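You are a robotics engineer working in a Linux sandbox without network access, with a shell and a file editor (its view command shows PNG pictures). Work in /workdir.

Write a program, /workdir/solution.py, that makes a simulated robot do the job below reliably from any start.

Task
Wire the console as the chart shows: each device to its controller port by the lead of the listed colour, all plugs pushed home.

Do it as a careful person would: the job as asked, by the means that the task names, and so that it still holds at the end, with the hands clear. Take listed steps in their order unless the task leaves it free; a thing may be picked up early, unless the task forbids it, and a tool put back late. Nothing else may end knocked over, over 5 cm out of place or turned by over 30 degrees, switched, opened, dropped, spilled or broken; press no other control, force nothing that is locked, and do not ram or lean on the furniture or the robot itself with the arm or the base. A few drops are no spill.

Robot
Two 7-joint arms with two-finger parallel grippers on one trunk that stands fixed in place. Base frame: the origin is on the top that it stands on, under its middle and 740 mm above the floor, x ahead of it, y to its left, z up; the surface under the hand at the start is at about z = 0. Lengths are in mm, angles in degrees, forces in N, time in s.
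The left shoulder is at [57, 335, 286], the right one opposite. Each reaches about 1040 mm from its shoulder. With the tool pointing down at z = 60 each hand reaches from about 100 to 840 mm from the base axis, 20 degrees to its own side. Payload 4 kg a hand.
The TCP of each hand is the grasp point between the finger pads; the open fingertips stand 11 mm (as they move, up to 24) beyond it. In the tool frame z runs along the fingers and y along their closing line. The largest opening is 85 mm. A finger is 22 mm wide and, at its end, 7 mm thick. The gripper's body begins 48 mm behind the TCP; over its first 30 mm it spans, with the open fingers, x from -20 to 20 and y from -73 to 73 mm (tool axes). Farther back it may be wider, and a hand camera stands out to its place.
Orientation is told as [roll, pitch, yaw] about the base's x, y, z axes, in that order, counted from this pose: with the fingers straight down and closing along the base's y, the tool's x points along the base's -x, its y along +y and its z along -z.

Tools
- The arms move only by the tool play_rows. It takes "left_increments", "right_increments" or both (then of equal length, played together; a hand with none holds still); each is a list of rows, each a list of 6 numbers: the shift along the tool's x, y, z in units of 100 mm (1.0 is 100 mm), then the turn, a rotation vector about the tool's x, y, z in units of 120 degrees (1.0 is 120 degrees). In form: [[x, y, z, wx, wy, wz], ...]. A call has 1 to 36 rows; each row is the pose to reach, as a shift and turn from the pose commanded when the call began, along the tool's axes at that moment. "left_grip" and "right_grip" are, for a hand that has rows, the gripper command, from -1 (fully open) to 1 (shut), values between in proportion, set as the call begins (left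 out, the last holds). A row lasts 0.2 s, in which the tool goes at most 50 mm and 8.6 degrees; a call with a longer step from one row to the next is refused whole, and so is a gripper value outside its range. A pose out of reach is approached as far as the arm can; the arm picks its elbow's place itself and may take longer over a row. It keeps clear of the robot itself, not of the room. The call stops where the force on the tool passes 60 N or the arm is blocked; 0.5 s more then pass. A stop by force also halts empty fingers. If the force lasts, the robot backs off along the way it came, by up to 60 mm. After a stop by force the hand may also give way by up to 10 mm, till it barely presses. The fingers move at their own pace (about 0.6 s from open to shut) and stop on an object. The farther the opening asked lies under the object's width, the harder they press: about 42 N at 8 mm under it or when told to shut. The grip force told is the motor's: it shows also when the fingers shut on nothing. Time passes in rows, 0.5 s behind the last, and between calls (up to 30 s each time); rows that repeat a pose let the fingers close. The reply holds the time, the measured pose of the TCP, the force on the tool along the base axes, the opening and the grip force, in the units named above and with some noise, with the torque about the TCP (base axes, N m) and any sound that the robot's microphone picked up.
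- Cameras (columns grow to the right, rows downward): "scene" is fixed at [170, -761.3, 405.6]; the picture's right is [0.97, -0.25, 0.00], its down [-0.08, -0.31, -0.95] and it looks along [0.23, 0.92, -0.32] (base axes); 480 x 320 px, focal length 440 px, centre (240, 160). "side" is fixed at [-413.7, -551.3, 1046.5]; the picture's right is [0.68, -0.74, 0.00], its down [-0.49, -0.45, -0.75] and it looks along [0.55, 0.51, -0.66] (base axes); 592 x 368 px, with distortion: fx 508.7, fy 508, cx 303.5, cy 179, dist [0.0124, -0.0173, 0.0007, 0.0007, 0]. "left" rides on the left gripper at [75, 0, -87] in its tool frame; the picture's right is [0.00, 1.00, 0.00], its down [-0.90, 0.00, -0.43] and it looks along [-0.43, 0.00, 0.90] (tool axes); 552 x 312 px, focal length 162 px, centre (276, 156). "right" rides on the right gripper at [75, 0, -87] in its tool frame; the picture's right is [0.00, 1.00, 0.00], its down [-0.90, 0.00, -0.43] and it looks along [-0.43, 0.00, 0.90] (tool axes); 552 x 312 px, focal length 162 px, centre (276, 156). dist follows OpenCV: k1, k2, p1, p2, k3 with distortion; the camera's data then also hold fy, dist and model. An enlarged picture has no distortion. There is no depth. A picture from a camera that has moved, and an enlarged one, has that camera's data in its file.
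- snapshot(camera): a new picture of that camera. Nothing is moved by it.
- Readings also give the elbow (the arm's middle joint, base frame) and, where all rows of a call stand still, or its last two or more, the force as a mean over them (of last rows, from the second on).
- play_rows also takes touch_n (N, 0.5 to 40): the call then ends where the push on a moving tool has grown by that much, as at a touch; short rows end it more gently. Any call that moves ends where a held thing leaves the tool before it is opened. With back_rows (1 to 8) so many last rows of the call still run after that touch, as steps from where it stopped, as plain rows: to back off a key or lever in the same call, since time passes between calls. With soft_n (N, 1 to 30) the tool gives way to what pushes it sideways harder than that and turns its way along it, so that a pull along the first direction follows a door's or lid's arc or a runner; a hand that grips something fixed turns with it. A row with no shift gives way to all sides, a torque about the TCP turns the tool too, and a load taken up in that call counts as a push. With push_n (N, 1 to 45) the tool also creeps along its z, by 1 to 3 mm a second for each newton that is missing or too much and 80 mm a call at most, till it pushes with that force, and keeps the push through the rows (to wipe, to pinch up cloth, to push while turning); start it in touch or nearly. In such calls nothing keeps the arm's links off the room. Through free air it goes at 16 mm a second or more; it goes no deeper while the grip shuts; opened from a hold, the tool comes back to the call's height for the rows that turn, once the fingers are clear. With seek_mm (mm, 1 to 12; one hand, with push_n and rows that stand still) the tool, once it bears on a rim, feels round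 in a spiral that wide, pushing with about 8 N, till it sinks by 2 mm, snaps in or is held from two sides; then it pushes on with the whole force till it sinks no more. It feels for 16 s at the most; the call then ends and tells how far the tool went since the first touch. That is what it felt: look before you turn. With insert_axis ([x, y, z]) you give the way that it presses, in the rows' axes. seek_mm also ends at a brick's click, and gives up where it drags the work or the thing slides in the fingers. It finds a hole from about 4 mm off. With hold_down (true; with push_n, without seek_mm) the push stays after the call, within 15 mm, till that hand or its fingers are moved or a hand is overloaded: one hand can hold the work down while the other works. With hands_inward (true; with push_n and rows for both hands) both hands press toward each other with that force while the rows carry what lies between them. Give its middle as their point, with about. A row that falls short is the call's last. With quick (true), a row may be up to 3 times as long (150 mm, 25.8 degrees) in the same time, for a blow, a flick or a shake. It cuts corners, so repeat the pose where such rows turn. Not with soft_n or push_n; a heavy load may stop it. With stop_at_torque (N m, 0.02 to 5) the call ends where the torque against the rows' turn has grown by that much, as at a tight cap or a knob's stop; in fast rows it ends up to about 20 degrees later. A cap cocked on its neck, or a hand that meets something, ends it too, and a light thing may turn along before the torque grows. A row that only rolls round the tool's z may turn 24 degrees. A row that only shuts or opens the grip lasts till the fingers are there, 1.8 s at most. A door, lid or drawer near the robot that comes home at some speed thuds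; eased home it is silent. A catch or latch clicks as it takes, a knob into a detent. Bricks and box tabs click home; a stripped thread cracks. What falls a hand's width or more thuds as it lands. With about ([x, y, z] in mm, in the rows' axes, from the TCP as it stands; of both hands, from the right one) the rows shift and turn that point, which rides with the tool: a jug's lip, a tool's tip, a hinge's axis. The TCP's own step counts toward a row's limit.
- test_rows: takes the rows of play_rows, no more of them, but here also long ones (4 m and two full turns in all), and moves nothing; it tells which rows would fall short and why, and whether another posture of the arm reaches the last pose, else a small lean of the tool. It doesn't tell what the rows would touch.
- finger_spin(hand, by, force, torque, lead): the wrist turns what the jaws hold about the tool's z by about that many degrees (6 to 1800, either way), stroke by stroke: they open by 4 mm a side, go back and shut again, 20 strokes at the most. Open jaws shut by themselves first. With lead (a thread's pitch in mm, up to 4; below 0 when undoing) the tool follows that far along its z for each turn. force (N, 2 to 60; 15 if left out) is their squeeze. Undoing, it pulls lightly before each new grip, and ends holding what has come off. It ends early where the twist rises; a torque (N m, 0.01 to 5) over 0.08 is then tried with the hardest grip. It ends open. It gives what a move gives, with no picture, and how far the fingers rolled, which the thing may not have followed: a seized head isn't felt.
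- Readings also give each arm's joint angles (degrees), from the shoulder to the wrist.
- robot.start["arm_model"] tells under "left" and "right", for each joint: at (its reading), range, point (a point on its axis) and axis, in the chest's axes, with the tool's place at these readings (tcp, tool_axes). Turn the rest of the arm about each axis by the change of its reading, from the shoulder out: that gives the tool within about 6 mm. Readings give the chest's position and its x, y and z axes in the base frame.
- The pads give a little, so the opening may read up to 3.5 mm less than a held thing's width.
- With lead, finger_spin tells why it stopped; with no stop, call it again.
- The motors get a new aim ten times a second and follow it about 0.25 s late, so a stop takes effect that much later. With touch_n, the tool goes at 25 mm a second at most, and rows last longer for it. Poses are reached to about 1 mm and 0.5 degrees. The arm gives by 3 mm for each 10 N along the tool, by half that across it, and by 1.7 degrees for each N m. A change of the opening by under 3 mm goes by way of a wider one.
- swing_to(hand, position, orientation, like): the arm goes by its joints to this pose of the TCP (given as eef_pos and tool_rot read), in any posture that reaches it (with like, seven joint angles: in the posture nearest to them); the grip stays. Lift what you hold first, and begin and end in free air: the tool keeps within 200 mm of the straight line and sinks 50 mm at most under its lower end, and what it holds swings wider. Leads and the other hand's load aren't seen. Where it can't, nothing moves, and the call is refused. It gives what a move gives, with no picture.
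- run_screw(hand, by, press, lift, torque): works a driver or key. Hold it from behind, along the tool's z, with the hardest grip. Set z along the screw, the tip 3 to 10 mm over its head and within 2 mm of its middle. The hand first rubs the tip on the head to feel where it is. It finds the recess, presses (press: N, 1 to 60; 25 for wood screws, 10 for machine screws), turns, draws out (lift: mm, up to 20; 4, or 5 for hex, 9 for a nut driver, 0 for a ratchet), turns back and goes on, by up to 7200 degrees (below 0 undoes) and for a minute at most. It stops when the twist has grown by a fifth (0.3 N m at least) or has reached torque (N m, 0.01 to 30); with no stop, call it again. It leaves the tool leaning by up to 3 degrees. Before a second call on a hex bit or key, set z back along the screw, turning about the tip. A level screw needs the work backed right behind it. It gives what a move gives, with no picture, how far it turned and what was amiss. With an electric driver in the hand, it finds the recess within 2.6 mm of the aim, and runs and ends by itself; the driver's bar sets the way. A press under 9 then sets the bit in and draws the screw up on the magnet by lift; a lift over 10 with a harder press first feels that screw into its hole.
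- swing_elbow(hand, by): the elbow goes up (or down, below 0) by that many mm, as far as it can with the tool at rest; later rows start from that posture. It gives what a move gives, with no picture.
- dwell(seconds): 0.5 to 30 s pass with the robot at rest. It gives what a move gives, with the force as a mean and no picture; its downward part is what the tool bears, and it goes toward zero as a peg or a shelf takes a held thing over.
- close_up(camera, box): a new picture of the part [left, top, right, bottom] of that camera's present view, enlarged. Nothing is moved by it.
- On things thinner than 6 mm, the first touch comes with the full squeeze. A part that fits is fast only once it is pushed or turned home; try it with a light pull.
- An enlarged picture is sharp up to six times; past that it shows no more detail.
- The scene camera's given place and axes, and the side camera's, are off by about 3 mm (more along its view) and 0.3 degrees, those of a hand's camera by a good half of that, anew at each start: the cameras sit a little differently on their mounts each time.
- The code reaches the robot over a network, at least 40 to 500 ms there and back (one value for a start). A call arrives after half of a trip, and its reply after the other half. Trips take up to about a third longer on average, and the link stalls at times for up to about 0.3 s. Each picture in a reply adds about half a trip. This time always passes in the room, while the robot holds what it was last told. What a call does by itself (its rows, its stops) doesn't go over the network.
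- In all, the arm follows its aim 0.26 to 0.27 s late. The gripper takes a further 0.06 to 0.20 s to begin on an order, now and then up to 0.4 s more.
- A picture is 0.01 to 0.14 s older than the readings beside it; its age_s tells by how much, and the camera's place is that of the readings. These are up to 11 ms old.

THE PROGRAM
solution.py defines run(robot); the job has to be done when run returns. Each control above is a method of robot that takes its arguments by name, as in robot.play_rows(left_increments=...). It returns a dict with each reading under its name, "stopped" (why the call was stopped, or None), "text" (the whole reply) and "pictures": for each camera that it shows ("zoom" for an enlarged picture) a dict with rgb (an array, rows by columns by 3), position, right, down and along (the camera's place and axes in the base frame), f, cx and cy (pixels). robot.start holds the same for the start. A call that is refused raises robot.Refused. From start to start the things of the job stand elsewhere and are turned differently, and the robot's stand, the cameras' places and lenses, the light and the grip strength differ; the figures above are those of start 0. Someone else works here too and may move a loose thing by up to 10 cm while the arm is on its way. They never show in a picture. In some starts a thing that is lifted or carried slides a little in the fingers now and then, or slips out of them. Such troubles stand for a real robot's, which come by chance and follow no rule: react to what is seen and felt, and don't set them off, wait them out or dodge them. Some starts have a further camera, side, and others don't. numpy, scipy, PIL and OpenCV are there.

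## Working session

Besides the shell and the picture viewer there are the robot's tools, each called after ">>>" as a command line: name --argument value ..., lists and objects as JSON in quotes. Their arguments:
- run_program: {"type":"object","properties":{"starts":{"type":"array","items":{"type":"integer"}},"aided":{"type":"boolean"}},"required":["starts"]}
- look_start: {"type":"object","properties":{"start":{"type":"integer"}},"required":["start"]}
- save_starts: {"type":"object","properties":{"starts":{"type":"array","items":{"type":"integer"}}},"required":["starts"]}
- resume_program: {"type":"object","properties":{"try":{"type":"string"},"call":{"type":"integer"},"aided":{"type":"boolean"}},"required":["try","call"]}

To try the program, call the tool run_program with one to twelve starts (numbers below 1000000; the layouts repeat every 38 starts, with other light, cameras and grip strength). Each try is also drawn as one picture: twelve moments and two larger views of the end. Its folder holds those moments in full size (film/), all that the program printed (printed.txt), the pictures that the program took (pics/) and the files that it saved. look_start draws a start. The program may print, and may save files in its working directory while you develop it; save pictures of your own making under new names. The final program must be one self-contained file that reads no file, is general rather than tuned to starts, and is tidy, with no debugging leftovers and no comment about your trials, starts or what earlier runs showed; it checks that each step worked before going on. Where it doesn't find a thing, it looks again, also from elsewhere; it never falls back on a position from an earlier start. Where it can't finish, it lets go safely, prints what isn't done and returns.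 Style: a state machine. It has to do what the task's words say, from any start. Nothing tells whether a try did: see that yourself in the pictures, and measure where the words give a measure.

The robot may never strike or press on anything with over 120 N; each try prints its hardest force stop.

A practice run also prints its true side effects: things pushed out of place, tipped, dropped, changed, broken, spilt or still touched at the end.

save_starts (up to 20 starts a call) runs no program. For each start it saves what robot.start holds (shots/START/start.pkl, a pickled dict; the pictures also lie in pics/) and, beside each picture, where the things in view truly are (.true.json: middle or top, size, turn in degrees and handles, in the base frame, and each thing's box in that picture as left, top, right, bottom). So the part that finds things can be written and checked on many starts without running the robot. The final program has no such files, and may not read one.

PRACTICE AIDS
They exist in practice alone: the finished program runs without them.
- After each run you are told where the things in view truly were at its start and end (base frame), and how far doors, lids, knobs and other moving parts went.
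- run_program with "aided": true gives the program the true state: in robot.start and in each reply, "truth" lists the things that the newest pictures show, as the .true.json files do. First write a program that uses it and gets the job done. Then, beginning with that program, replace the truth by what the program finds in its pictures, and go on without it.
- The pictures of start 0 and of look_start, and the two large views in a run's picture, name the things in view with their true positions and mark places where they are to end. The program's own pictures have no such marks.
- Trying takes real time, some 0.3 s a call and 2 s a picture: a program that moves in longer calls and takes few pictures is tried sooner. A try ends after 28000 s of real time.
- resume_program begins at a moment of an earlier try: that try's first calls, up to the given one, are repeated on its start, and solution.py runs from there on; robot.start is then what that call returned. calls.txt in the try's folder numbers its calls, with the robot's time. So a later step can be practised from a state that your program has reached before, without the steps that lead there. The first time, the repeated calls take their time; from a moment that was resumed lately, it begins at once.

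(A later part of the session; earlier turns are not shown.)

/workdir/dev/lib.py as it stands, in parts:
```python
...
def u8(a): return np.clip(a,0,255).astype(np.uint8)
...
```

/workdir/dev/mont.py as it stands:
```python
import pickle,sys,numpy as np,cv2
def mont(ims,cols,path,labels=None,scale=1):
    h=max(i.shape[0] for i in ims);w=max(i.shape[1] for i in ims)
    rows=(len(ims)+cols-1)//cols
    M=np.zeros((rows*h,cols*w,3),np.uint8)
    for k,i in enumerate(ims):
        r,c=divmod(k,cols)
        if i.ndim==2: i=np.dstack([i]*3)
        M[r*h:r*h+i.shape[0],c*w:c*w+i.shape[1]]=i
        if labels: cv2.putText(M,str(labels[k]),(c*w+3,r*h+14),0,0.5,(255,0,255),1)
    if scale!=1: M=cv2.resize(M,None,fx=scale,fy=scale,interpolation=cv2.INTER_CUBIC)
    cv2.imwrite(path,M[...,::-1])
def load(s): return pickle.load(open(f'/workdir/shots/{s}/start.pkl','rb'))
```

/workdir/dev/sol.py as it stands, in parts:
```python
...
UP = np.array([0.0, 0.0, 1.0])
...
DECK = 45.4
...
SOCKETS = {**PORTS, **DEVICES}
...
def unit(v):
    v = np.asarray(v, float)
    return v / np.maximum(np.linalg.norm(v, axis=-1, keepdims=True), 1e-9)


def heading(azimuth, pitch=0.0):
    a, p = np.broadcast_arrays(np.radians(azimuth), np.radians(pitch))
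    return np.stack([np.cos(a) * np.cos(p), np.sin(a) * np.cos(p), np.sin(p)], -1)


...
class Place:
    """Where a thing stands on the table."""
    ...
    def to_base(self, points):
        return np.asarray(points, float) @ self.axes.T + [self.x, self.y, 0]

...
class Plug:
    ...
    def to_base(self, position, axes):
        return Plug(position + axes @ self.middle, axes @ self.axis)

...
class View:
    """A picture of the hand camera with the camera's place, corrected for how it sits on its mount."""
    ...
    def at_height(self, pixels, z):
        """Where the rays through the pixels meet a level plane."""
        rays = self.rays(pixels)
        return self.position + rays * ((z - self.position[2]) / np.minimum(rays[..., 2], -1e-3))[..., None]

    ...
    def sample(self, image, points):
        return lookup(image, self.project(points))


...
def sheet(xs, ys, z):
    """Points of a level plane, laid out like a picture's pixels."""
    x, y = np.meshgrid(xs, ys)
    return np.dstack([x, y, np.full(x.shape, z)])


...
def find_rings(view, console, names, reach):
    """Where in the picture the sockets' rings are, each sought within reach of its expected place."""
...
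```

```bash
cd /workdir/dev; cat sol.py; cat > t_aim.py <<'E'
from lib import *
A=pickle.load(open('/tmp/aim1.pkl','rb'))+pickle.load(open('/tmp/aim2.pkl','rb'))
R=[]
for a in A:
    v=View(a['pic'],a['mount'],a['white']); c=Place(*a['console']); name=a['name']
    ring=find_rings(v,c,[name],5)
    hole=v.at_height(ring[name],DECK) if ring else c.to_base([*SOCKETS[name],DECK])
    fwd=unit((v.position-hole)*[1,1,0]); side=np.cross(UP,fwd)
    s=sheet(*[np.arange(-16,16.1,0.25)]*2,0); P=hole+s[...,:1]*side+s[...,1:2]*-fwd
    im=v.sample(v.rgb,P)
    pts=hole+np.multiply.outer([5,6.5,8],heading(np.arange(0,360,10)))
    t=v.sample(v.tones,pts).reshape(-1,3); d=t-np.median(t,0)
    chroma=np.linalg.norm(d-d.mean(1,keepdims=True),axis=1); lum=np.abs(d.mean(1))
    R.append((((chroma>0.22)|(lum>0.6)).mean(),(chroma>0.22).mean(),(lum>0.6).mean(),bool(ring),u8(im),f"{a['run'][9:]}:{a['n']}"))
R.sort(key=lambda r:(r[3],-r[0]))
mont([cv2.resize(r[4],(170,170)) for r in R[:44]],11,'/workdir/view/a.png',[f"{r[5]} {'' if r[3] else 'X'} {r[1]:.2f} {r[2]:.2f}" for r in R[:44]])
print(len(R),[round(r[0],2) for r in R[44:]])
E
python t_aim.py
```

```text
"""Wires the console as its chart shows.

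The left hand does the work and the looking; the right arm is parked out of its way. A plug is
taken at a slant from behind, so that a quarter turn of the hand stands it over its socket with the
pin in full view of the hand camera. A plug that can't be taken like that is first laid down anew.
Lengths are in mm and angles in degrees, in the base frame unless a name says otherwise.
"""
import copy
import itertools
import re
import warnings
from collections import Counter
from contextlib import suppress
from dataclasses import dataclass
from functools import cached_property

import cv2
import numpy as np
from scipy.optimize import least_squares, linear_sum_assignment, minimize
from scipy.spatial.transform import Rotation

warnings.filterwarnings("ignore", "Gimbal lock")

UP = np.array([0.0, 0.0, 1.0])
TOOL_DOWN = np.diag([-1.0, 1.0, -1.0])

# The console, in its own frame: x along the rows, y from the ports to the devices.
DECK = 45.4
CONSOLE_HALF = np.array([160.0, 105.0])
RING = 9.0
PORTS = {f"{kind} {n + 1}": (first + 37.0 * n, -40.0)
         for kind, first in (("IN", -133.5), ("OUT", 22.5)) for n in range(4)}
DEVICES = {name: (62.0 * (n - 2), 40.0) for n, name in
           enumerate(("START BUTTON", "GUARD SWITCH", "CUBE SENSOR", "READY LAMP", "BUZZER"))}
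SOCKETS = {**PORTS, **DEVICES}

# The chart, in its own frame: x to the right along its foot, y toward its back.
CARD_HALF, CARD_HEIGHT, CARD_LEAN, STAND_DEPTH = 210.0, 302.0, np.radians(29.0), 193.0
CARD_ROWS = 209.5 - 44.7 * np.arange(5)
SWATCH = (-23.0, 108.0)

# A plug, along its axis from its middle toward the pin.
TIP, FACE, REAR, TAIL, RADIUS = 25.5, 11.5, -16.5, -25.5, 6.5
CORD = 390.0
COLOURS = ("red", "yellow", "green", "blue", "white")

# The hand, in the tool frame.
FINGERTIP, PAD_HALF = 24.0, 11.0
CAMERA_AT = np.array([75.0, 0.0, -87.0])
CAMERA_AXES = np.array([[0, 1, 0], [-0.9031, 0, -0.4294], [-0.4294, 0, 0.9031]]).T
OPEN, AJAR = 26.0, 20.0


class Setback(Exception):
    """A step didn't work; the job goes on from a new look."""


class Snag(Setback):
    """A cord has caught on something and holds the hand back."""


# ---------------------------------------------------------------- geometry

def unit(v):
    v = np.asarray(v, float)
    return v / np.maximum(np.linalg.norm(v, axis=-1, keepdims=True), 1e-9)


def heading(azimuth, pitch=0.0):
    a, p = np.broadcast_arrays(np.radians(azimuth), np.radians(pitch))
    return np.stack([np.cos(a) * np.cos(p), np.sin(a) * np.cos(p), np.sin(p)], -1)


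def azimuth_of(v):
    return np.degrees(np.arctan2(v[..., 1], v[..., 0]))


def angle_between(a, b):
    return np.degrees(np.arccos(np.clip((unit(a) * unit(b)).sum(-1), -1, 1)))


def frame(x, z):
    """Axes with this z and an x as near as may be to the given one."""
    z = unit(z)
    x = unit(x - z * (x * z).sum(-1, keepdims=True))
    x, z = np.broadcast_arrays(x, z)
    return np.stack([x, np.cross(z, x), z], -1)


def grid(*axes):
    return np.stack(np.meshgrid(*axes, indexing="ij"), -1).reshape(-1, len(axes)).astype(float)


def ramp(x, low, high):
    return np.clip((x - low) / (high - low), 0, 1)


def box_distance(points, low, high):
    out = np.maximum(low - points, points - high)
    return np.linalg.norm(np.maximum(out, 0), axis=-1) + np.minimum(out.max(-1), 0)


def segment_distance(points, a, b):
    along = b - a
    t = ((points - a) * along).sum(-1, keepdims=True) / (along * along).sum(-1, keepdims=True)
    return np.linalg.norm(points - a - np.clip(t, 0, 1) * along, axis=-1)


@dataclass
class Place:
    """Where a thing stands on the table."""
    x: float
    y: float
    yaw: float

    @property
    def axes(self):
        return frame(heading(self.yaw), UP)

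    def to_base(self, points):
        return np.asarray(points, float) @ self.axes.T + [self.x, self.y, 0]

    def to_own(self, points):
        return (np.asarray(points, float) - [self.x, self.y, 0]) @ self.axes

    def apart(self, other):
        """How far the ends of the console are from where they would be at the other place."""
        ends = np.outer((-1, 1), [CONSOLE_HALF[0], 0, 0])
        return np.linalg.norm(self.to_base(ends) - other.to_base(ends), axis=1).max()


@dataclass(eq=False)
class Plug:
    """A plug's middle and the way its pin points."""
    middle: np.ndarray
    axis: np.ndarray

    def at(self, along):
        return self.middle + np.multiply.outer(along, self.axis)

    def __getitem__(self, index):
        return Plug(self.middle[index], self.axis[index])

    def turned(self, angle):
        return Plug(self.middle, heading(azimuth_of(self.axis) + angle))

    def to_base(self, position, axes):
        return Plug(position + axes @ self.middle, axes @ self.axis)

    def to_tool(self, position, axes):
        return Plug((self.middle - position) @ axes, self.axis @ axes)

    def balls(self):
        along = np.array([22.0, 16.0, 6.0, -2.5, -11.0, -21.0])
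        return np.c_[self.at(along), [2.5, 2.5, RADIUS, RADIUS, RADIUS, 3.5]]


# ---------------------------------------------------------------- the arm and what is in its way

class Arm:
    """Kinematics of a seven-joint arm, for many postures at once."""

    def __init__(self, start, hand):
        model = start["arm_model"][hand]
        chest, turn = np.array(start["chest position"]), np.array(start["chest axes"]).T
        points = np.vstack([model["point"], model["tcp"]]) @ turn.T + chest
        axes = unit(np.array(model["axis"]) @ turn.T)
        tool = turn @ np.array(model["tool_axes"]).T
        for j, angle in enumerate(model["at"]):
            back = Rotation.from_rotvec(-angle * axes[j], degrees=True).as_matrix()
            points[j + 1:] = points[j] + (points[j + 1:] - points[j]) @ back.T
            axes[j + 1:] = axes[j + 1:] @ back.T
            tool = back @ tool
        self.points, self.axes, self.tool = points, axes, Rotation.from_matrix(tool).as_matrix()
        self.low, self.high = np.array(model["range"]).T
        self.signs = np.round(axes[np.arange(7), [2, 1, 2, 1, 2, 1, 2]])
        self.shoulder = np.array([points[0, 0], points[0, 1], points[1, 2]])
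        self.upper, self.fore, self.hand = np.diff(points[[1, 3, 5, 7], 2])
        self.crosses = np.cross(axes[:, None], np.eye(3)).transpose(0, 2, 1)

    def forward(self, q):
        """TCP, tool axes, joint points and joint axes of each posture."""
        q = np.radians(np.atleast_2d(q))
        turn = np.broadcast_to(np.eye(3), (len(q), 3, 3))
        point = np.broadcast_to(self.points[0], (len(q), 3))
        points, axes = [], []
        for j, cross in enumerate(self.crosses):
            points.append(point)
            axes.append(turn @ self.axes[j])
            angle = q[:, j, None, None]
            turn = turn @ (np.eye(3) + np.sin(angle) * cross + (1 - np.cos(angle)) * (cross @ cross))
            point = point + turn @ (self.points[j + 1] - self.points[j])
        return point, turn @ self.tool, np.stack(points, 1), np.stack(axes, 1)

    def margin(self, q):
        return np.minimum(q - self.low, self.high - q).min(-1)

    def refine(self, q, position, axes=None, steps=3):
        """The postures nearest to q that reach the pose, or the position alone."""
        q = np.array(np.atleast_2d(q), float)
        for _ in range(steps):
            tcp, tool, points, joint_axes = self.forward(q)
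            error = (position - tcp) / 300
            jacobian = np.cross(joint_axes, tcp[:, None] - points) / 300
            ease = np.ones(q.shape + (1,))
            if axes is None:
                ease = ramp(np.minimum(q - self.low, self.high - q), 4, 40)[..., None]
            else:
                turn = Rotation.from_matrix(axes @ tool.transpose(0, 2, 1)).as_rotvec()
                error = np.hstack([error, turn])
                jacobian = np.concatenate([jacobian, joint_axes], 2)
            normal = jacobian.transpose(0, 2, 1) @ (ease * jacobian) + 1e-4 * np.eye(error.shape[1])
            q += np.degrees(((ease * jacobian) @ np.linalg.solve(normal, error[..., None]))[..., 0]).clip(-40, 40)
            if axes is None:
                q = q.clip(self.low + 8, self.high - 8)
        return q

    def slack(self, position, axes):
        """How far within its reach the wrist is at each pose."""
        span = np.linalg.norm(position - axes[..., 2] * self.hand - self.shoulder, axis=-1)
        return np.minimum(span - 255, self.upper + self.fore - 12 - span)

    def postures(self, position, axes):
        """Postures that reach a pose, over the elbow's places and both ways to bend the shoulder and the wrist."""
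        if self.slack(position, axes) < 0:
            return np.zeros((0, 7))
        reach = position - axes[:, 2] * self.hand - self.shoulder
        span = np.linalg.norm(reach)
        line = frame(UP, reach)
        ahead = (self.upper ** 2 - self.fore ** 2 + span ** 2) / (2 * span)
        swivel = heading(np.arange(-100, 101, 10)) * np.sqrt(self.upper ** 2 - ahead ** 2)
        elbow = (swivel + ahead * UP) @ line.T
        hinge = np.cross(elbow, reach - elbow)
        upper, fore = (frame(np.cross(hinge, link), link) for link in (elbow, reach - elbow))
        shoulder = Rotation.from_matrix(upper).as_euler("ZYZ", degrees=True)
        wrist = Rotation.from_matrix(fore.transpose(0, 2, 1) @ axes @ self.tool.T).as_euler("ZYZ", degrees=True)
        bend = angle_between(elbow, reach - elbow)[:, None]
        ways = [(angles, angles * [1, -1, 1] + [180, 0, 180]) for angles in (shoulder, wrist)]
        q = np.vstack([np.hstack([first, bend, last]) for first, last in itertools.product(*ways)])
        q = (q * self.signs + 180) % 360 - 180
        q = q[(self.margin(q) > 0) & (q[:, 1] > -45) & (np.abs(q[:, 2]) < 95)]
        if len(q):
            q = self.refine(q, position, axes)
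            q = q[(np.linalg.norm(self.forward(q)[0] - position, axis=1) < 1) & (self.margin(q) > 5)]
        return q


def hand_boxes(width):
    """The half of the hand at y > 0 as boxes (low corner, high corner); the fingers come first."""
    y = width / 2
    return np.array([
        [[-PAD_HALF, y, -14], [PAD_HALF, y + 7, FINGERTIP]],
        [[-PAD_HALF, y + 7, -14], [PAD_HALF, y + 13.5, 17]],
        [[-14, y, -35], [14, y + 36, -14]],
        [[-18, y, -50], [18, y + 48, -35]],
        [[-20, 0, -100], [20, 68, -50]],
        [[-55, 0, -125], [-32, 20, -82]],
        [[64, 0, -121], [96, 15, -88]],
        [[37, 0, -170], [78, 47, -135]],
        [[-38, 0, -200], [38, 38, -100]]], float)


def hand_points(width, boxes=slice(None)):
    corners = np.array([c for box in hand_boxes(width)[boxes] for c in itertools.product(*box.T)])
    return np.unique(np.vstack([corners, corners * [1, -1, 1]]), axis=0)


class Room:
    """What the left arm has to keep clear of."""
    MAST = [((0, 0, 0), (0, 0, 60), 58), ((-100, 0, 100), (55, 0, 100), 35),
            ((-10, 0, 100), (-125, 0, 620), 30), ((-125, 0, 620), (-125, 0, 1200), 35)]

    def __init__(self):
        self.console = self.chart = self.wall = None
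        self.posts = [(np.array(a, float), np.array(b, float), r) for a, b, r in self.MAST]
        self.standing = {}
        self.lying = []

    def socket(self, name):
        return self.console.to_base([*SOCKETS[name], DECK])

    def seated(self, name):
        return Plug(self.socket(name) + FACE * UP, -UP)

    def on_console(self, points, rim=0.0):
        return (np.abs(self.console.to_own(points)[..., :2]) < CONSOLE_HALF + rim).all(-1)

    def ground(self, points):
        return np.where(self.on_console(points), DECK, 0.0)

    def to_ground(self, points):
        """Distance to the table and the console's case."""
        gap = points[..., 2]
        if self.console:
            case = box_distance(self.console.to_own(points), np.r_[-CONSOLE_HALF, -50], np.r_[CONSOLE_HALF, DECK])
            gap = np.minimum(gap, case)
        return gap

    def to_things(self, points):
        """Distance to the chart and the robot's own posts."""
        gap = np.min([segment_distance(points, a, b) - r for a, b, r in self.posts], 0)
        if not self.chart:
            return np.minimum(gap, points[..., 2] - CARD_HEIGHT)
        x, y, z = np.moveaxis(self.chart.to_own(points), -1, 0)
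        sides = np.stack([np.abs(x) - CARD_HALF, np.maximum.reduce([
            z * np.sin(CARD_LEAN) - (y + 3) * np.cos(CARD_LEAN), z - CARD_HEIGHT * np.cos(CARD_LEAN), y - STAND_DEPTH])], -1)
        return np.minimum(gap, np.linalg.norm(np.maximum(sides, 0), axis=-1) + np.minimum(sides.max(-1), 0))

    def to_furniture(self, points):
        """Distance to those things and to the wall behind the chart."""
        gap = self.to_things(points)
        return np.minimum(gap, -self.wall.to_own(points)[..., 1]) if self.wall else gap

    def fixed_balls(self):
        """The devices and the standing plugs, as rows of centre and radius."""
        if not self.console:
            return np.zeros((0, 4))
        tops = np.array([[x + dx, 82 + dy, DECK + 8] for x, _ in DEVICES.values() for dx, dy in grid((-9, 9), (-6, 6))])
        devices = np.c_[self.console.to_base(tops), np.full(len(tops), 10.0)]
        return np.vstack([devices] + [self.seated(name).balls() for name in self.standing])

    def balls(self):
        return np.vstack([self.fixed_balls()] + [plug.balls() - [0, 0, 0, 2] for plug in self.lying])

    def arches(self):
        """Where the cords rise from the standing plugs."""
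        return np.array([[*self.socket(name) + 50 * UP, 30] for name in self.standing]).reshape(-1, 4)


def hand_to_balls(positions, axes, width, balls):
    """For each pose, the hand's least distance to the balls."""
    if not len(balls):
        return np.full(len(positions), 1000.0)
    local = (balls[:, :3] - positions[:, None]) @ axes
    local[..., 1] = np.abs(local[..., 1])
    boxes = hand_boxes(width)
    return (box_distance(local[:, :, None], boxes[:, 0], boxes[:, 1]).min(2) - balls[:, 3]).min(1)


def placed(points, positions, axes):
    return positions[:, None] + points @ axes.transpose(0, 2, 1)


def hand_fits(room, positions, axes, width):
    """Clearance of the hand at work in each pose: the fingertips may come within 1 mm of the ground."""
    axes = np.broadcast_to(axes, (len(positions), 3, 3))
    tips, rest = (placed(hand_points(width, part), positions, axes) for part in (slice(2), slice(2, None)))
    edges = placed(grid((-PAD_HALF, PAD_HALF), (-width / 2 - 7, 0, width / 2 + 7), (-7, 0, 8, 16)), positions, axes)
    gap = np.minimum.reduce([room.to_ground(rest).min(1) - 5, room.to_furniture(rest).min(1) - 12,
                             room.to_furniture(tips).min(1) - 5, room.to_ground(edges).min(1) + 4,
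                             hand_to_balls(positions, axes, width, room.balls())])
    return np.where(room.to_ground(tips).min(1) > 0.8, gap, -1.0)


def links_gap(room, arm, q):
    """Clearance of the arm's links from the room, and of its hand from the arm itself."""
< truncated lines 357-1579 >
...lf.pull_out if self.open_sockets(self.colour) else self.press

    def pull_out(self):
        hand = self.hand
        hand.line(hand.aim[0] + 18 * UP, step=3)
        if hand.heard("pop") or hand.width > RADIUS:
            del self.room.standing[self.socket]
        self.check_grip()
        hand.line(self.step.position + HOVER * UP, step=25)
        self.check_grip()
        return self.hoist

    # ---- carrying it

    def lay_down(self):
        """Lays the held plug where it is easy to take; failing that, back where it was."""
        hand, grip = self.hand, self.taken.grip
        steps = self.planner.layings(self.colour, grip, self.anchor, self.tried[self.colour])
        self.layings += 1 if steps else 3
        if steps and self.anchor is None:
            self.room.lying = [plug for plug in self.room.lying if plug not in self.plugs]
            steps = [step for step in steps if np.allclose(step.position, steps[0].position)]
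            self.land_other_plug(steps[0].plug.at(-TRAIL), grip, steps[0].posture, upright=False)
        elif not steps and self.taken.plug.axis[2] > -0.5:
            steps = self.planner.from_here(self.planner.takings(self.taken.plug, grip))
        self.go_to(steps)
        print("   laying", self.layings, np.round(self.room.console.to_own(self.step.plug.middle)[:2]), round((azimuth_of(self.step.plug.axis) - self.room.console.yaw + 180) % 360 - 180), round(self.step.cost))  # dev
        self.check_grip()
        hand.line(self.step.position + DROP * UP, step=25)
        hand.line(self.step.position + 0.3 * UP, touch_n=4, step=3)
        hand.grip(self.step.width)
        hand.load = None
        hand.line(hand.aim[0] + LIFT * UP, step=25)
        self.expected[self.colour] = self.step.plug.middle
        self.tried[self.colour].append(self.step.plug.middle)
        if self.anchor is None and self.layings >= 3:
            self.layings = 0
            raise Setback(f"no good place is found for the {self.colour} plug")
        return self.choose if self.setbacks < self.PATIENCE else self.withdraw

    def let_fall(self):
        """Lowers the held plug as far as there is room, and lets go."""
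        hand = self.hand
        position, axes = hand.pose
        hand.load = None
        self.expected[self.colour] = position
        hand.line(self.planner.free_run(position, axes, OPEN, -position[2] * UP, 15), step=12, touch_n=4)
        hand.grip(OPEN)
        return self.withdraw

    def pass_through(self, points, grip, goal, upright=True):
        """Carries the held plug through the points, or near them, on the way to the goal posture."""
        for point in points:
            for shift in ((0, 0, 0), (0, 0, -50), (80, 0, -50)):
                try:
                    self.hand.travel(self.planner.passings(point + shift, grip, goal, upright))
                    break
                except Snag:
                    raise
                except Setback:
                    print("   skipped", np.round(point + shift))  # dev
                    continue
            self.check_grip()

    def land_other_plug(self, place, grip, goal, upright=True):
        """Lifts the lead by the held plug, so that the other one hangs, and sets that down at the place."""
        here, there = self.hand.pose[0] * [1, 1, 0], place * [1, 1, 0]
        self.hand.load.anchor = None
        self.pass_through([here + HANGING * UP, there + HANGING * UP, there + LANDING * UP], grip, goal, upright)
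        self.hand.load.anchor = there

    def pluggings(self, grip):
        steps = self.planner.from_here(self.planner.pluggings(self.socket, grip, self.cord_way), 0.5)
        if not steps:
            raise Setback(f"the hand has no room at {self.socket}")
        return steps

    def hoist(self):
        """Lands the lead's other plug on bare table, where it can be taken once the held one is home."""
        self.room.lying = [plug for plug in self.room.lying if plug not in self.plugs]
        self.socket, other = self.planner.landing(self.colour, self.leads[self.colour], self.tried[self.colour])
        print("   landing", self.socket, np.round(self.room.console.to_own(other.middle)[:2]), round((azimuth_of(other.axis) - self.room.console.yaw + 180) % 360 - 180))  # dev
        self.expected[self.colour], self.cord_way, self.layings = other.middle, other.axis, 0
        self.tried[self.colour].append(other.middle)
        grip = self.hand.load.plug
        self.land_other_plug(other.at(TIP), grip, self.pluggings(grip)[0].posture)
        return self.carry

    def throw(self):
        """Takes the second plug over and beyond the first, so that the cord's loop falls clear of the open sockets."""
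        self.socket, self.cord_way, grip = self.open_sockets(self.colour)[0], self.far_way, self.hand.load.plug
        middle = self.room.console.to_base([self.room.console.to_own(self.anchor)[0], 0, 0])
        if (self.hand.pose[0] - middle) @ self.far_way < 100:
            points = [middle + ahead * self.far_way + z * UP for ahead, z in ((0, 320), (190, 250), (200, 160))]
            self.pass_through(points, grip, self.pluggings(grip)[0].posture)
        return self.carry

    def go_over_socket(self, grip):
        self.step = None
        self.go_to(self.pluggings(grip))
        print("   side", round(azimuth_of(self.room.console.axes.T @ self.step.axes[:, 0])), "cost", round(self.step.cost))  # dev

    def carry(self):
        """Brings the plug over its socket, and sees that the console is still there."""
        room = self.room
        self.go_over_socket(self.hand.load.plug)
        self.check_grip()
        view = self.eye.shoot(around(room.socket(self.socket), 80))
        rings = find_rings(view, room.console, [name for name in SOCKETS if name not in room.standing], 8)
        print("   rings", len(rings))  # dev
        if self.surveyed or rings and np.median(np.linalg.norm(ring_errors(view, room.console, rings), axis=1)) < 2.5:
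            return self.gauge
        self.surveyed = True
        return self.survey

    # ---- plugging it in

    def gauge(self):
        """Sees how the plug sits in the fingers: it may have lain aslant, or have slid."""
        hand, step = self.hand, self.step
        ends = np.array([TAIL - 8, TIP + 14])
        first = self.eye.shoot(hand.load.plug.to_base(*hand.pose).at(ends))
        hand.line(hand.aim[0] - 25 * UP, step=25)
        plug = hand.load.plug.to_base(*hand.pose)
        plug, score = fit_held([self.eye.shoot(plug.at(ends)), first], plug, *hand.pose)
        seen = plug.to_tool(*hand.pose)  # dev
        print("   gauge", round(score, 2), np.round(seen.at(TIP) - hand.load.plug.at(TIP), 1), round(angle_between(seen.axis, UP) - angle_between(hand.load.plug.axis, UP)))  # dev
        if score > 0.26:
            hand.load.plug = plug.to_tool(*hand.pose)
        if angle_between(hand.load.plug.axis, step.grip.axis) > 8:
            self.go_over_socket(hand.load.plug)
        else:
            step.position, step.axes = seated_pose(self.room.socket(self.socket), hand.load.plug, azimuth_of(step.axes[:, 0]))
        return self.aim

    def aim(self):
        """Sets the pin just over the socket, as the camera sees it."""
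        hand, room, step = self.hand, self.room, self.step
        if not (hand.line(step.position + 50 * UP, axes=step.axes, step=25)
                and hand.line(step.position + 21 * UP, step=5, touch_n=6)):
            hand.line(step.position + HOVER * UP, step=25)
            raise Setback("the hand was stopped on its way to the socket")
        self.check_grip()
        view = self.eye.shoot(around(room.socket(self.socket), 13, (0, 25)))
        ring = find_rings(view, room.console, [self.socket], 5)
        forward, sideways = step.level_axes
        socket = room.socket(self.socket)
        self.hole = view.at_height(ring[self.socket], DECK) if ring else socket
        error = (socket - hand.load.plug.to_base(*hand.pose).at(TIP)) * [1, 1, 0] + 0.3 * forward
        step.position = hand.aim[0] + error + (self.hole - socket) @ sideways * sideways - 21 * UP
        print("   ring", ring and np.round(step.level_axes @ (self.hole - socket), 1))  # dev
        return self.feel if ring and not self.pushes else self.sweep

    def sweep(self):
        """Pushes any cord off the socket with the pin."""
        hand, step = self.hand, self.step
        forward, sideways = step.level_axes
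        level = step.position + (TIP - FACE) * UP
        hand.line(level + 7 * UP + 6 * forward, axes=step.axes, step=10)
        hand.line(level - 3 * UP + 6 * forward, touch_n=3, step=2)
        level[2] = min(hand.pose[0][2], level[2] + 2) + 1.5
        hand.line(level + 6 * forward)
        goals = []
        for way in (26 * forward, 16 * sideways, -16 * sideways, -16 * forward):
            goals += [self.planner.free_run(level, step.axes, 2 * RADIUS, way, 1.5)] * 2 + [level]
        hand.line(*goals, step=8, touch_n=8)
        print("   swept", bool(hand.reply["stopped"]))  # dev
        return self.feel

    def feel(self):
        """Sets the pin down lightly. If it meets the deck, its line of sight tells how far from the hole that is."""
        hand, step = self.hand, self.step
        above = step.position + 18 * UP
        hand.line(above, above, axes=step.axes, step=10)
        missed = hand.line(step.position + 1 * UP, step=2, touch_n=3)
        position, axes = hand.pose
        tip, camera = hand.load.plug.to_base(position, axes).at(TIP), position + axes @ CAMERA_AT
        spot = camera + (tip - camera) * (DECK - camera[2]) / (tip[2] - camera[2])
        print("   feel", round(DECK - tip[2], 1), np.round(step.level_axes @ (self.hole - spot), 1) if tip[2] > DECK - 3 else "", "MISSED" * missed)  # dev
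        if missed or tip[2] > DECK + 3:
            return self.draw_back
        if tip[2] > DECK - 3:
            shift = 0.7 * np.clip((self.hole - spot) @ step.level_axes[0], -8, 8) * step.level_axes[0]
            hand.line(position + 5 * UP, *[position + 5 * UP + shift] * 2)
        return self.push

    def push(self):
        hand, step = self.hand, self.step
        hand.line(*[hand.aim[0]] * 2, push_n=26, seek_mm=4 + 2 * self.pushes, insert_axis=hand.load.plug.axis.tolist())
        print("   depth", round(DECK - hand.load.plug.to_base(*hand.pose).at(TIP)[2], 1), np.round(step.level_axes @ (hand.pose[0] - step.position), 1), round(float(angle_between(hand.pose[1][:, 2], step.axes[:, 2])), 1), hand.heard("snap"))  # dev
        if not hand.heard("snap"):
            return self.draw_back
        print(f"The {self.colour} plug is home in {self.socket}.")
        return self.let_go

    def draw_back(self):
        """Lifts a plug that didn't go home, for another attempt."""
        hand, step = self.hand, self.step
        self.eye.shoot(around(self.room.socket(self.socket), 25, (0, 45)))  # dev
        self.pushes += 1
        hand.line(hand.aim[0] + 22 * UP, step=6)
        hand.line(step.position + HOVER * UP, axes=step.axes, step=25)
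        self.check_grip()
        if self.pushes < 3:
            return self.gauge
        raise Setback(f"the plug didn't go home in {self.socket}")

    def press(self):
        """Pushes a plug home that has come up in its socket."""
        hand = self.hand
        hand.line(*[hand.aim[0]] * 2, push_n=26, seek_mm=1, insert_axis=hand.load.plug.axis.tolist())
        return self.let_go

    def let_go(self):
        hand = self.hand
        self.room.standing[self.socket] = self.colour
        hand.load, self.layings = None, 0
        hand.grip(self.step.width)
        hand.line(hand.aim[0] - BACK * hand.aim[1][:, 2], step=15)
        hand.line(hand.aim[0] + 70 * UP, step=25)
        if self.open_sockets(self.colour):
            return self.find_plug
        self.delays.clear()
        return self.survey

    # ---- the end

    def inspect(self):
        """Looks at the console from three sides: each plug has to stand in its socket, all the way down."""
        room, views = self.room, []
        points = room.console.to_base(grid((-160, 0, 160), (-55, 55), (DECK, 95)))
        for place in ((-260, -60, 260), (0, -230, 260), (200, -100, 280)):
            shifts = ((0, 0, 0), (-50, 40, 30), (0, 80, 60), (0, 0, 120))
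            with suppress(Setback):
                views.append(self.eye.look([room.console.to_base(np.add(place, shift)) for shift in shifts], points))
        if len(views) < 2:
            raise Setback("the console can't be seen from two sides")
        heights = {name: standing_height(views, room.seated(name), colour) for name, colour in room.standing.items()}
        print("   heights", list(heights.values()))  # dev
        self.raised = {name: height for name, height in heights.items() if height and height > 3}
        self.inspected = True
        if None in heights.values():
            room.standing = {name: colour for name, colour in room.standing.items() if heights[name] is not None}
            raise Setback("a plug has come out of its socket")
        if self.raised and self.presses < 3:
            self.presses += 1
            self.socket = list(self.raised)[self.presses % len(self.raised)]
            self.colour, self.cord_way = room.standing[self.socket], self.far_way
            return self.regrip
        return self.report

    def withdraw(self):
        """Opens the hand and lifts it clear after a setback."""
        hand = self.hand
        if hand.pose[0][2] < 150:
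            hand.line(hand.pose[0], width=max(hand.width, AJAR + 2))
            hand.line(hand.aim[0] + LIFT * UP, step=15)
        if self.setbacks >= self.PATIENCE:
            return self.report
        return self.choose if self.leads else self.seek_console

    def report(self):
        undone = [f"the {colour} lead isn't in {name}" for colour in self.leads for name in self.open_sockets(colour)]
        undone += [f"the plug in {name} isn't pushed home" for name in self.raised]
        if not self.leads:
            undone.append("the chart hasn't been read, so nothing is wired")
        elif not self.inspected:
            undone.append("the plugs haven't had their last check")
        print("Not done: " + "; ".join(undone) if undone else "The console is wired as the chart shows.")


def run(robot):
    Job(robot).run()
82 [np.float64(0.0), np.float64(0.0), np.float64(0.0), np.float64(0.0), np.float64(0.0), np.float64(0.0), np.float64(0.0), np.float64(0.0), np.float64(0.0), np.float64(0.0), np.float64(0.0), np.float64(0.0), np.float64(0.0), np.float64(0.0), np.float64(0.0), np.float64(0.0), np.float64(0.0), np.float64(0.0), np.float64(0.0), np.float64(0.0), np.float64(0.0), np.float64(0.0), np.float64(0.0), np.float64(0.0), np.float64(0.0), np.float64(0.0), np.float64(0.0), np.float64(0.0), np.float64(0.0), np.float64(0.0), np.float64(0.0), np.float64(0.0), np.float64(0.0), np.float64(0.0), np.float64(0.0), np.float64(0.0), np.float64(0.0), np.float64(0.0)]
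```

View /workdir/view/a.png

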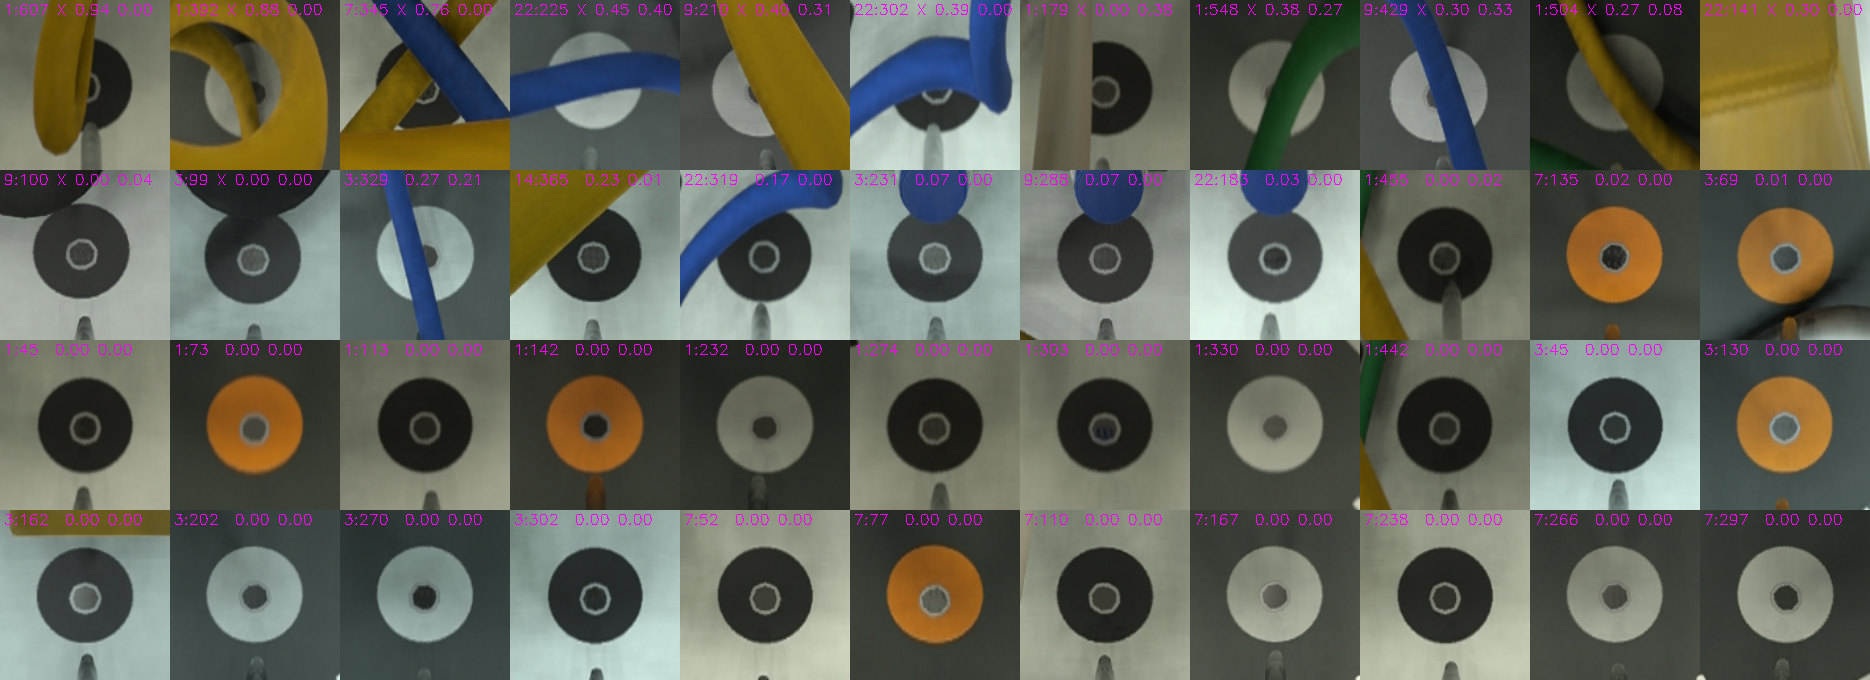

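```bash
cd /workdir/dev; cat wrap.py | head -40; grep -n "\[50[2-9]\]\|\[51[01]\]" ../runs/013_start1/printed.txt | cut -c1-120; awk '$0 ~ /11[3-7][0-9]\.[0-9]/' ../runs/013_start1/calls.txt | cut -c1-140 | head -30; python - <<'E'
import pickle
L=pickle.load(open('/workdir/runs/013_start1/log.pkl','rb'))
print({k:v for k,v in L[504][2].items() if k.startswith('left') or k=='time_s'}, L[504][1])
E
```

```text
# ======== DEV RECORDER
import pickle as _pk, time as _tm, traceback as _tb
class _Rec:
    def __init__(s, robot):
        s.r = robot; s.start = robot.start; s.Refused = robot.Refused; s.log = [('start', {}, s._slim(robot.start), 0)]; s.n = 0; s.film = []
        s.cam = 'side' if 'side' in s.start['pictures'] else 'scene'; p = s.start['pictures'][s.cam]
        l = (grid((130, 520), (-250, 330), (0, 260)) - p['position']) @ np.column_stack([p[k] for k in ('right', 'down', 'along')]); px = [p['cx'], p['cy']] + p['f'] * l[:, :2] / l[:, 2:]
        sz = p['rgb'].shape[1::-1]; s.box = np.clip([px.min(0), px.max(0)], 0, sz).ravel().tolist()
    def _slim(s, o):
        o = dict(o); o['pictures'] = {k: {**v, 'rgb': cv2.imencode('.png', v['rgb'])[1]} for k, v in o.get('pictures', {}).items()}; return o
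    def __getattr__(s, name):
        def f(**kw):
            t = _tm.time(); s.n += 1
            try: o = getattr(s.r, name)(**kw)
            except s.r.Refused as e:
                print(f'   [{s.n}] {name} REFUSED', e); s.log.append((name, kw, {'refused': str(e)}, 0)); raise
            s.log.append((name, kw, s._slim(o), _tm.time() - t))
            if 'left_eef_pos' in o:
                h = 'right' if kw.get('hand') == 'right' or 'right_increments' in kw else 'left'
                ex = [l[:150] for l in o['text'].split('\n') if not l.startswith(('time_s', 'left_', 'right_', 'chest', 'left joints', 'right joints'))]
                print(f'   [{s.n}] t={o["time_s"]} ({_tm.time()-t:.0f}) {name[:5]} {h[0]}', o[h + '_eef_pos'], 'F', o[h + '_force'], 'w', o[h + '_grip_width'], 'q', np.round(o[h + '_joint angles']).astype(int).tolist(), *ex)
                if name == 'swing_to' and h == 'left' and o['left_grip_width'] < 15:
                    z = s.r.close_up(camera=s.cam, box=s.box); s.film.append((s.n, cv2.imencode('.jpg', z['pictures']['zoom']['rgb'])[1])); s.log[-1][2]['film_truth'] = z.get('truth')
            else: print(f'   [{s.n}] {name}')
            return o
        return f
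_run = run
def run(robot):
    r = _Rec(robot); t = _tm.time()
    try: _run(r)
    except Exception: print(_tb.format_exc())
    _pk.dump(r.log, open('log.pkl', 'wb'))
    _pk.dump(r.film, open('film.pkl', 'wb'))
    print(' ' * 4000 + 'real %.0f s' % (_tm.time() - t))
671:   [502] t=1124.7 (2) play_ l [246.6, 59.7, 125.1] F [-0.8, 0.2, -0.5] w 12.9 q [71, 29, -24, 131, 63, 56, 23]
672:   [503] t=1126.5 (3) play_ l [246.8, 58.5, 95.1] F [-0.1, -0.9, 0.0] w 12.9 q [73, 34, -22, 132, 68, 54, 16]
673:   [504] close_up
675:   [505] t=1127.5 (2) play_ l [239.4, 58.9, 94.8] F [-0.3, -0.1, 0.3] w 12.9 q [74, 35, -23, 132, 67, 55, 15]
676:   [506] t=1129.1 (3) play_ l [239.3, 59.8, 87.7] F [-1.1, -0.1, 1.3] w 12.9 q [74, 36, -22, 132, 69, 54, 13] stoppe
677:   [507] t=1129.9 (1) play_ l [239.1, 58.1, 90.5] F [0.5, -0.6, -0.2] w 12.9 q [74, 35, -23, 132, 68, 54, 14]
678:   [508] t=1135.9 (11) play_ l [245.9, 58.8, 88.3] F [0.3, 0.6, -0.6] w 12.9 q [73, 36, -22, 132, 70, 54, 14]
680:   [509] t=1136.9 (2) play_ l [245.0, 58.8, 92.1] F [0.2, 0.0, 0.7] w 12.9 q [73, 35, -23, 132, 68, 54, 16]
681:   [510] t=1138.8 (4) play_ l [245.5, 58.3, 83.9] F [0.1, -1.6, -1.2] w 12.9 q [73, 36, -22, 132, 70, 53, 13] stoppe
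683:   [511] t=1143.8 (12) play_ l [243.7, 56.6, 72.7] F [0.1, 0.1, 2.9] w 12.9 q [81, 44, -20, 129, 70, 61, 6] the left
553 1135.9 s play_rows
554 1136.9 s play_rows
555 1138.8 s play_rows
556 1143.8 s play_rows
557 1145.3 s play_rows
558 1146.7 s play_rows
559 1148.0 s play_rows
560 1154.8 s swing_to
561 1154.9 s close_up
562 1155.7 s close_up
563 1160.8 s swing_to
564 1160.8 s close_up
565 1166.8 s swing_to
566 1169.4 s swing_to
567 1169.5 s close_up
{} {'camera': 'left', 'box': [233.4773232831372, 135.14880158223926, 325.4773232831372, 187.14880158223926]}
```

```bash
cd /workdir; sed -n 546,550p runs/013_start1/calls.txt; cp solution.py dev/solution_v4dev.py; cat > solution.py <<'E'
import numpy as np
from scipy.spatial.transform import Rotation
UP=np.array([0,0,1.])
def run(robot):
    o=[robot.play_rows(left_increments=[[0]*6])]
    def pose(): return np.array(o[0]['left_eef_pos']),Rotation.from_euler('xyz',o[0]['left_tool_rot'],degrees=True).as_matrix()@np.diag([-1.,1,-1])
    aim=[pose()[0]]; A=pose()[1]
    f=A[:,0]*[1,1,0]; f/=np.linalg.norm(f); s=A[:,1]*[1,1,0]; s/=np.linalg.norm(s)
    H=np.array([245.3,58.8,87.7])
    def go(a,b,z,step=8,**kw):
        g=H+a*f+b*s+z*UP
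        if 'push_n' in kw: g[2]=aim[0][2]
        n=int(np.ceil(np.linalg.norm(g-aim[0])/step+1e-6))
        rows=[[*((g-aim[0])*k/n@A/100),0,0,0] for k in list(range(1,n+1))+[n]]
        o[0]=robot.play_rows(left_increments=np.array(rows).tolist(),**kw)
        aim[0]=pose()[0] if o[0]['stopped'] or 'push_n' in kw else g
        d=pose()[0]-H; print((a,b,z),np.round([d@f,d@s,d[2]],1),o[0]['left_force'],str(o[0]['stopped'])[:70])
    def pic(): robot.close_up(camera='left',box=[184,90,368,194])
    down=(-UP@A).tolist()
    pic()
    for start,ends in (((-9,-5),((8,-5),(26,-5))),((-5,9),((-5,-8),(-5,-20))),((12,5),((-8,5),(-24,5)))):
        go(*start,8); go(*start,-3,step=2,touch_n=3); pic()
        for e in ends:
            go(*e,0,step=4,push_n=2,insert_axis=down); pic()
        go(*ends[-1],8); go(0,0,8); pic()
E
```

```text
546 1122.5 s close_up
547 1124.7 s play_rows
548 1126.5 s play_rows
549 1126.6 s close_up
550 1127.5 s play_rows
```

>>> resume_program --try "013_start1" --call 548

```text
start 1: the program ran to its end; ended at 1189 s after 32 calls; force stops 0; side effects: none; picture: runs/014_start1/film.png
truly, at the start (base frame, mm): green lead middle [395.0, 304.0, 2.0]; green plug middle [386.0, 185.0, 7.0], turned -6.0 degrees; green plug middle [421.0, 188.0, 7.0], turned 2.0 degrees; yellow lead middle [158.0, 297.0, 2.0]; yellow plug middle [104.0, 192.0, 7.0], turned -27.0 degrees; yellow plug middle [137.0, 180.0, 7.0], turned -53.0 degrees; blue lead middle [542.0, 300.0, 2.0]; blue plug middle [527.0, 181.0, 7.0], turned -175.0 degrees; blue plug middle [562.0, 182.0, 7.0], turned -6.0 degrees; white lead middle [339.0, 307.0, 2.0]; white plug middle [316.0, 191.0, 7.0], turned -162.0 degrees; white plug middle [351.0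, 188.0, 7.0], turned -10.0 degrees; red lead middle [281.0, 311.0, 2.0]; red plug middle [240.0, 198.0, 7.0], turned -106.0 degrees; red plug middle [274.0, 191.0, 7.0], turned -15.0 degrees; wiring console middle [297.0, -37.0, 32.0], turned -94.0 degrees
truly, at the end (base frame, mm): green lead middle [324.0, 125.0, 48.0]; green plug middle [303.0, 272.0, 6.0], turned -5.0 degrees; green plug middle [347.0, 112.0, 53.0], turned -30.0 degrees; yellow lead middle [269.0, 26.0, 71.0]; yellow plug middle [341.0, 20.0, 58.0], turned -42.0 degrees; yellow plug middle [258.0, -13.0, 58.0], turned -1.0 degrees; blue lead middle [347.0, 91.0, 48.0]; blue plug middle [336.0, -42.0, 58.0], turned -5.0 degrees; blue plug middle [369.0, 279.0, 7.0], turned 179.0 degrees; white lead middle [230.0, 38.0, 51.0]; white plug middle [250.0, -38.0, 53.0], turned -135.0 degrees; white plug middle [289.0, 201.0, 11.0], turned -98.0 degrees; red lead middle [253.0, -262.0, 3.0]; red plug middle [53.0, -242.0, 7.0], turned 137.0 degrees; red plug middle [371.0, -353.0, 7.0], turned 129.0 degrees; wiring console middle [296.0, -39.0, 32.0], turned -95.0 degrees
truly, parts that move: door lever turns from 0 (shut) to 40 (open) degrees: -0 at the start, -0 to -0 on the way, -0 at the end
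(-9, -5, 8) [-8.5 -4.5  7.4] [-0.1, -0.1, 0.1] None
(-9, -5, -3) [-8.  -4.4 -3.2] [-0.6, 0.8, 1.3] None
(8, -5, 0) [ 9.1 -3.8 -7.5] [0.0, -0.5, -0.1] None
(26, -5, 0) [ 25.7  -5.6 -12.1] [-0.8, 0.1, 0.3] None
(26, -5, 8) [25.9 -4.3  7.9] [-0.3, -0.2, 0.2] None
(0, 0, 8) [0.7 1.  8.7] [0.3, -0.5, -0.6] None
(-5, 9, 8) [-4.8  9.8  9.4] [0.1, 0.3, -0.1] None
(-5, 9, -3) [-4.8  9.5 -2.5] [0.0, -1.2, -0.3] None
(-5, -8, 0) [-4.4 -7.8 -6.4] [0.1, -0.5, 0.2] None
(-5, -20, 0) [ -5.2 -20.   -9.8] [0.4, -0.2, 0.0] None
(-5, -20, 8) [ -4.3 -19.7   7.7] [-1.2, -0.6, -0.4] None
(0, 0, 8) [1.  0.5 8.2] [0.2, 0.9, 0.1] None
(12, 5, 8) [12.5  5.6  8.3] [-0.9, 0.5, -0.6] None
(12, 5, -3) [11.8  5.4 -3.3] [-0.2, -0.5, 0.2] None
(-8, 5, 0) [-7.8  5.1 -7.3] [0.4, 0.1, -0.4] None
(-24, 5, 0) [-24.    5.4 -11.6] [-0.1, 0.2, -0.3] None
(-24, 5, 8) [-24.    4.9   8. ] [0.4, -0.4, -0.4] None
(0, 0, 8) [ 0.2 -0.7  7.8] [-0.2, -0.3, 0.0] None
```

```bash
cd /workdir/dev; cat src/e_chart.py | sed -n 30,102p; cat sub.py build.sh
```

```text
        places = best + grid(*[np.arange(-3, 4)] * 3) * [step, step, step / 2]
        scores = fit(places, 0.5)
        best = places[scores > scores.max() - 1e-3].mean(0)
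    return Place(*best), float(scores.max())


def inked(view, points, light_on_dark=False):
    """How much ink there is at each point of a printed patch (0 to 1)."""
    grey = view.sample(view.rgb.mean(2), points) * (-1 if light_on_dark else 1)
    ink = cv2.morphologyEx(grey, cv2.MORPH_BLACKHAT, np.ones((21, 21)))
    return ramp(ink / (np.percentile(ink, 98) + 1e-3), 0.15, 1).astype(np.float32)


def trimmed(ink):
    rows, columns = (np.flatnonzero((ink > 0.5).sum(axis) > 1) for axis in (1, 0))
    if len(rows) < 4 or len(columns) < 2:
        raise Setback("a printed word can't be made out")
    return ink[rows[0]:rows[-1] + 1, columns[0]:columns[-1] + 1]


def halves(ink, axis):
    """The two parts of a print on either side of its widest gap along an axis, and that gap."""
    filled = np.flatnonzero((ink > 0.5).sum(1 - axis) > 1)
    cut = np.diff(filled).argmax()
    return np.split(ink, [(filled[cut] + filled[cut + 1] + 1) // 2], axis), filled[cut + 1] - filled[cut] - 1


def likeness(line, words):
    """How alike a printed line and a label of one or two words are, by the least alike word (1 at best)."""
    parts, gap = halves(line, 1) if len(words) > 1 else ([line], 1)
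    if not gap:
        return 0.0
    scores = []
    for pair in zip(map(trimmed, parts), words):
        shapes = [word.shape[1] / word.shape[0] for word in pair]
        size = (int(20 * np.mean(shapes)), 20)
        a, b = (cv2.GaussianBlur(cv2.resize(word, size, interpolation=cv2.INTER_AREA), (0, 0), 1.2) for word in pair)
        match = cv2.matchTemplate(np.pad(a, 2, "edge"), b, cv2.TM_CCOEFF_NORMED).max()
        scores.append(match - 0.5 * abs(np.log(shapes[0] / shapes[1])))
    return min(scores)


def label_patch(console, name):
    """The points of the console's deck that bear a socket's label."""
    half, top, foot = (17.5, -58, -75) if name in PORTS else (27, 27, -1)
    return console.to_base(sheet(SOCKETS[name][0] + np.arange(-half, half, 0.25), np.arange(top, foot, -0.25), DECK))


def label_words(view, console, name):
    ink = trimmed(inked(view, label_patch(console, name), name in PORTS))
    parts, gap = halves(ink, 1 if name in PORTS else 0)
    return [trimmed(part) for part in parts] if gap else [ink]


def assign(scores, names):
    """A different name for each row of scores, if each is clearly that row's best."""
    rows, columns = linear_sum_assignment(-np.array(scores))
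    for row, column in zip(rows, columns):
        if scores[row][column] < max(0.5, np.delete(scores[row], column).max() + 0.1):
            raise Setback("a row of the chart can't be read for certain")
    return [names[column] for column in columns]


def read_chart(view, chart, labels):
    """The chart's rows as (device, colour, port); its words are matched to those on the console."""
    def column(left, right, names):
        cells = [on_card(*np.meshgrid(np.arange(left, right, 0.5), row + np.arange(16, -16, -0.5))) for row in CARD_ROWS]
        lines = [trimmed(inked(view, chart.to_base(cell))) for cell in cells]
        return assign([[likeness(line, labels[name]) for name in names] for line in lines], list(names))

    swatches = [chart.to_base(on_card(*grid(np.add(SWATCH, [10, -10]), row + np.arange(-7, 8)).T)) for row in CARD_ROWS]
    colours = assign([[view.sample(view.colours[name], s).mean() for name in COLOURS] for s in swatches], COLOURS)
    return list(zip(column(7 - CARD_HALF, SWATCH[0] - 6, DEVICES), colours, column(SWATCH[1] + 6, CARD_HALF - 6, PORTS)))
def sub(f,*pairs):
    s=open('/workdir/dev/src/'+f).read()
    for a,b in pairs:
        if isinstance(a,tuple):
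            i=s.index(a[0]); j=s.index(a[1],i) if a[1] else len(s); s=s[:i]+b+s[j:]
        else:
            assert s.count(a)==1,(f,a,s.count(a)); s=s.replace(a,b)
    open('/workdir/dev/src/'+f,'w').write(s)
#!/bin/bash
# build.sh [wrap.py]: with arguments, a dev build (keeps the lines marked '# dev'); without, the final program
cd /workdir/dev
cat src/*.py > sol.py
if [ $# = 0 ]; then grep -v '# dev$' sol.py > ../solution.py; else cp sol.py ../solution.py; fi
for f in "$@"; do cat $f >> ../solution.py; done
python3 -m py_compile ../solution.py; rm -rf ../__pycache__
```

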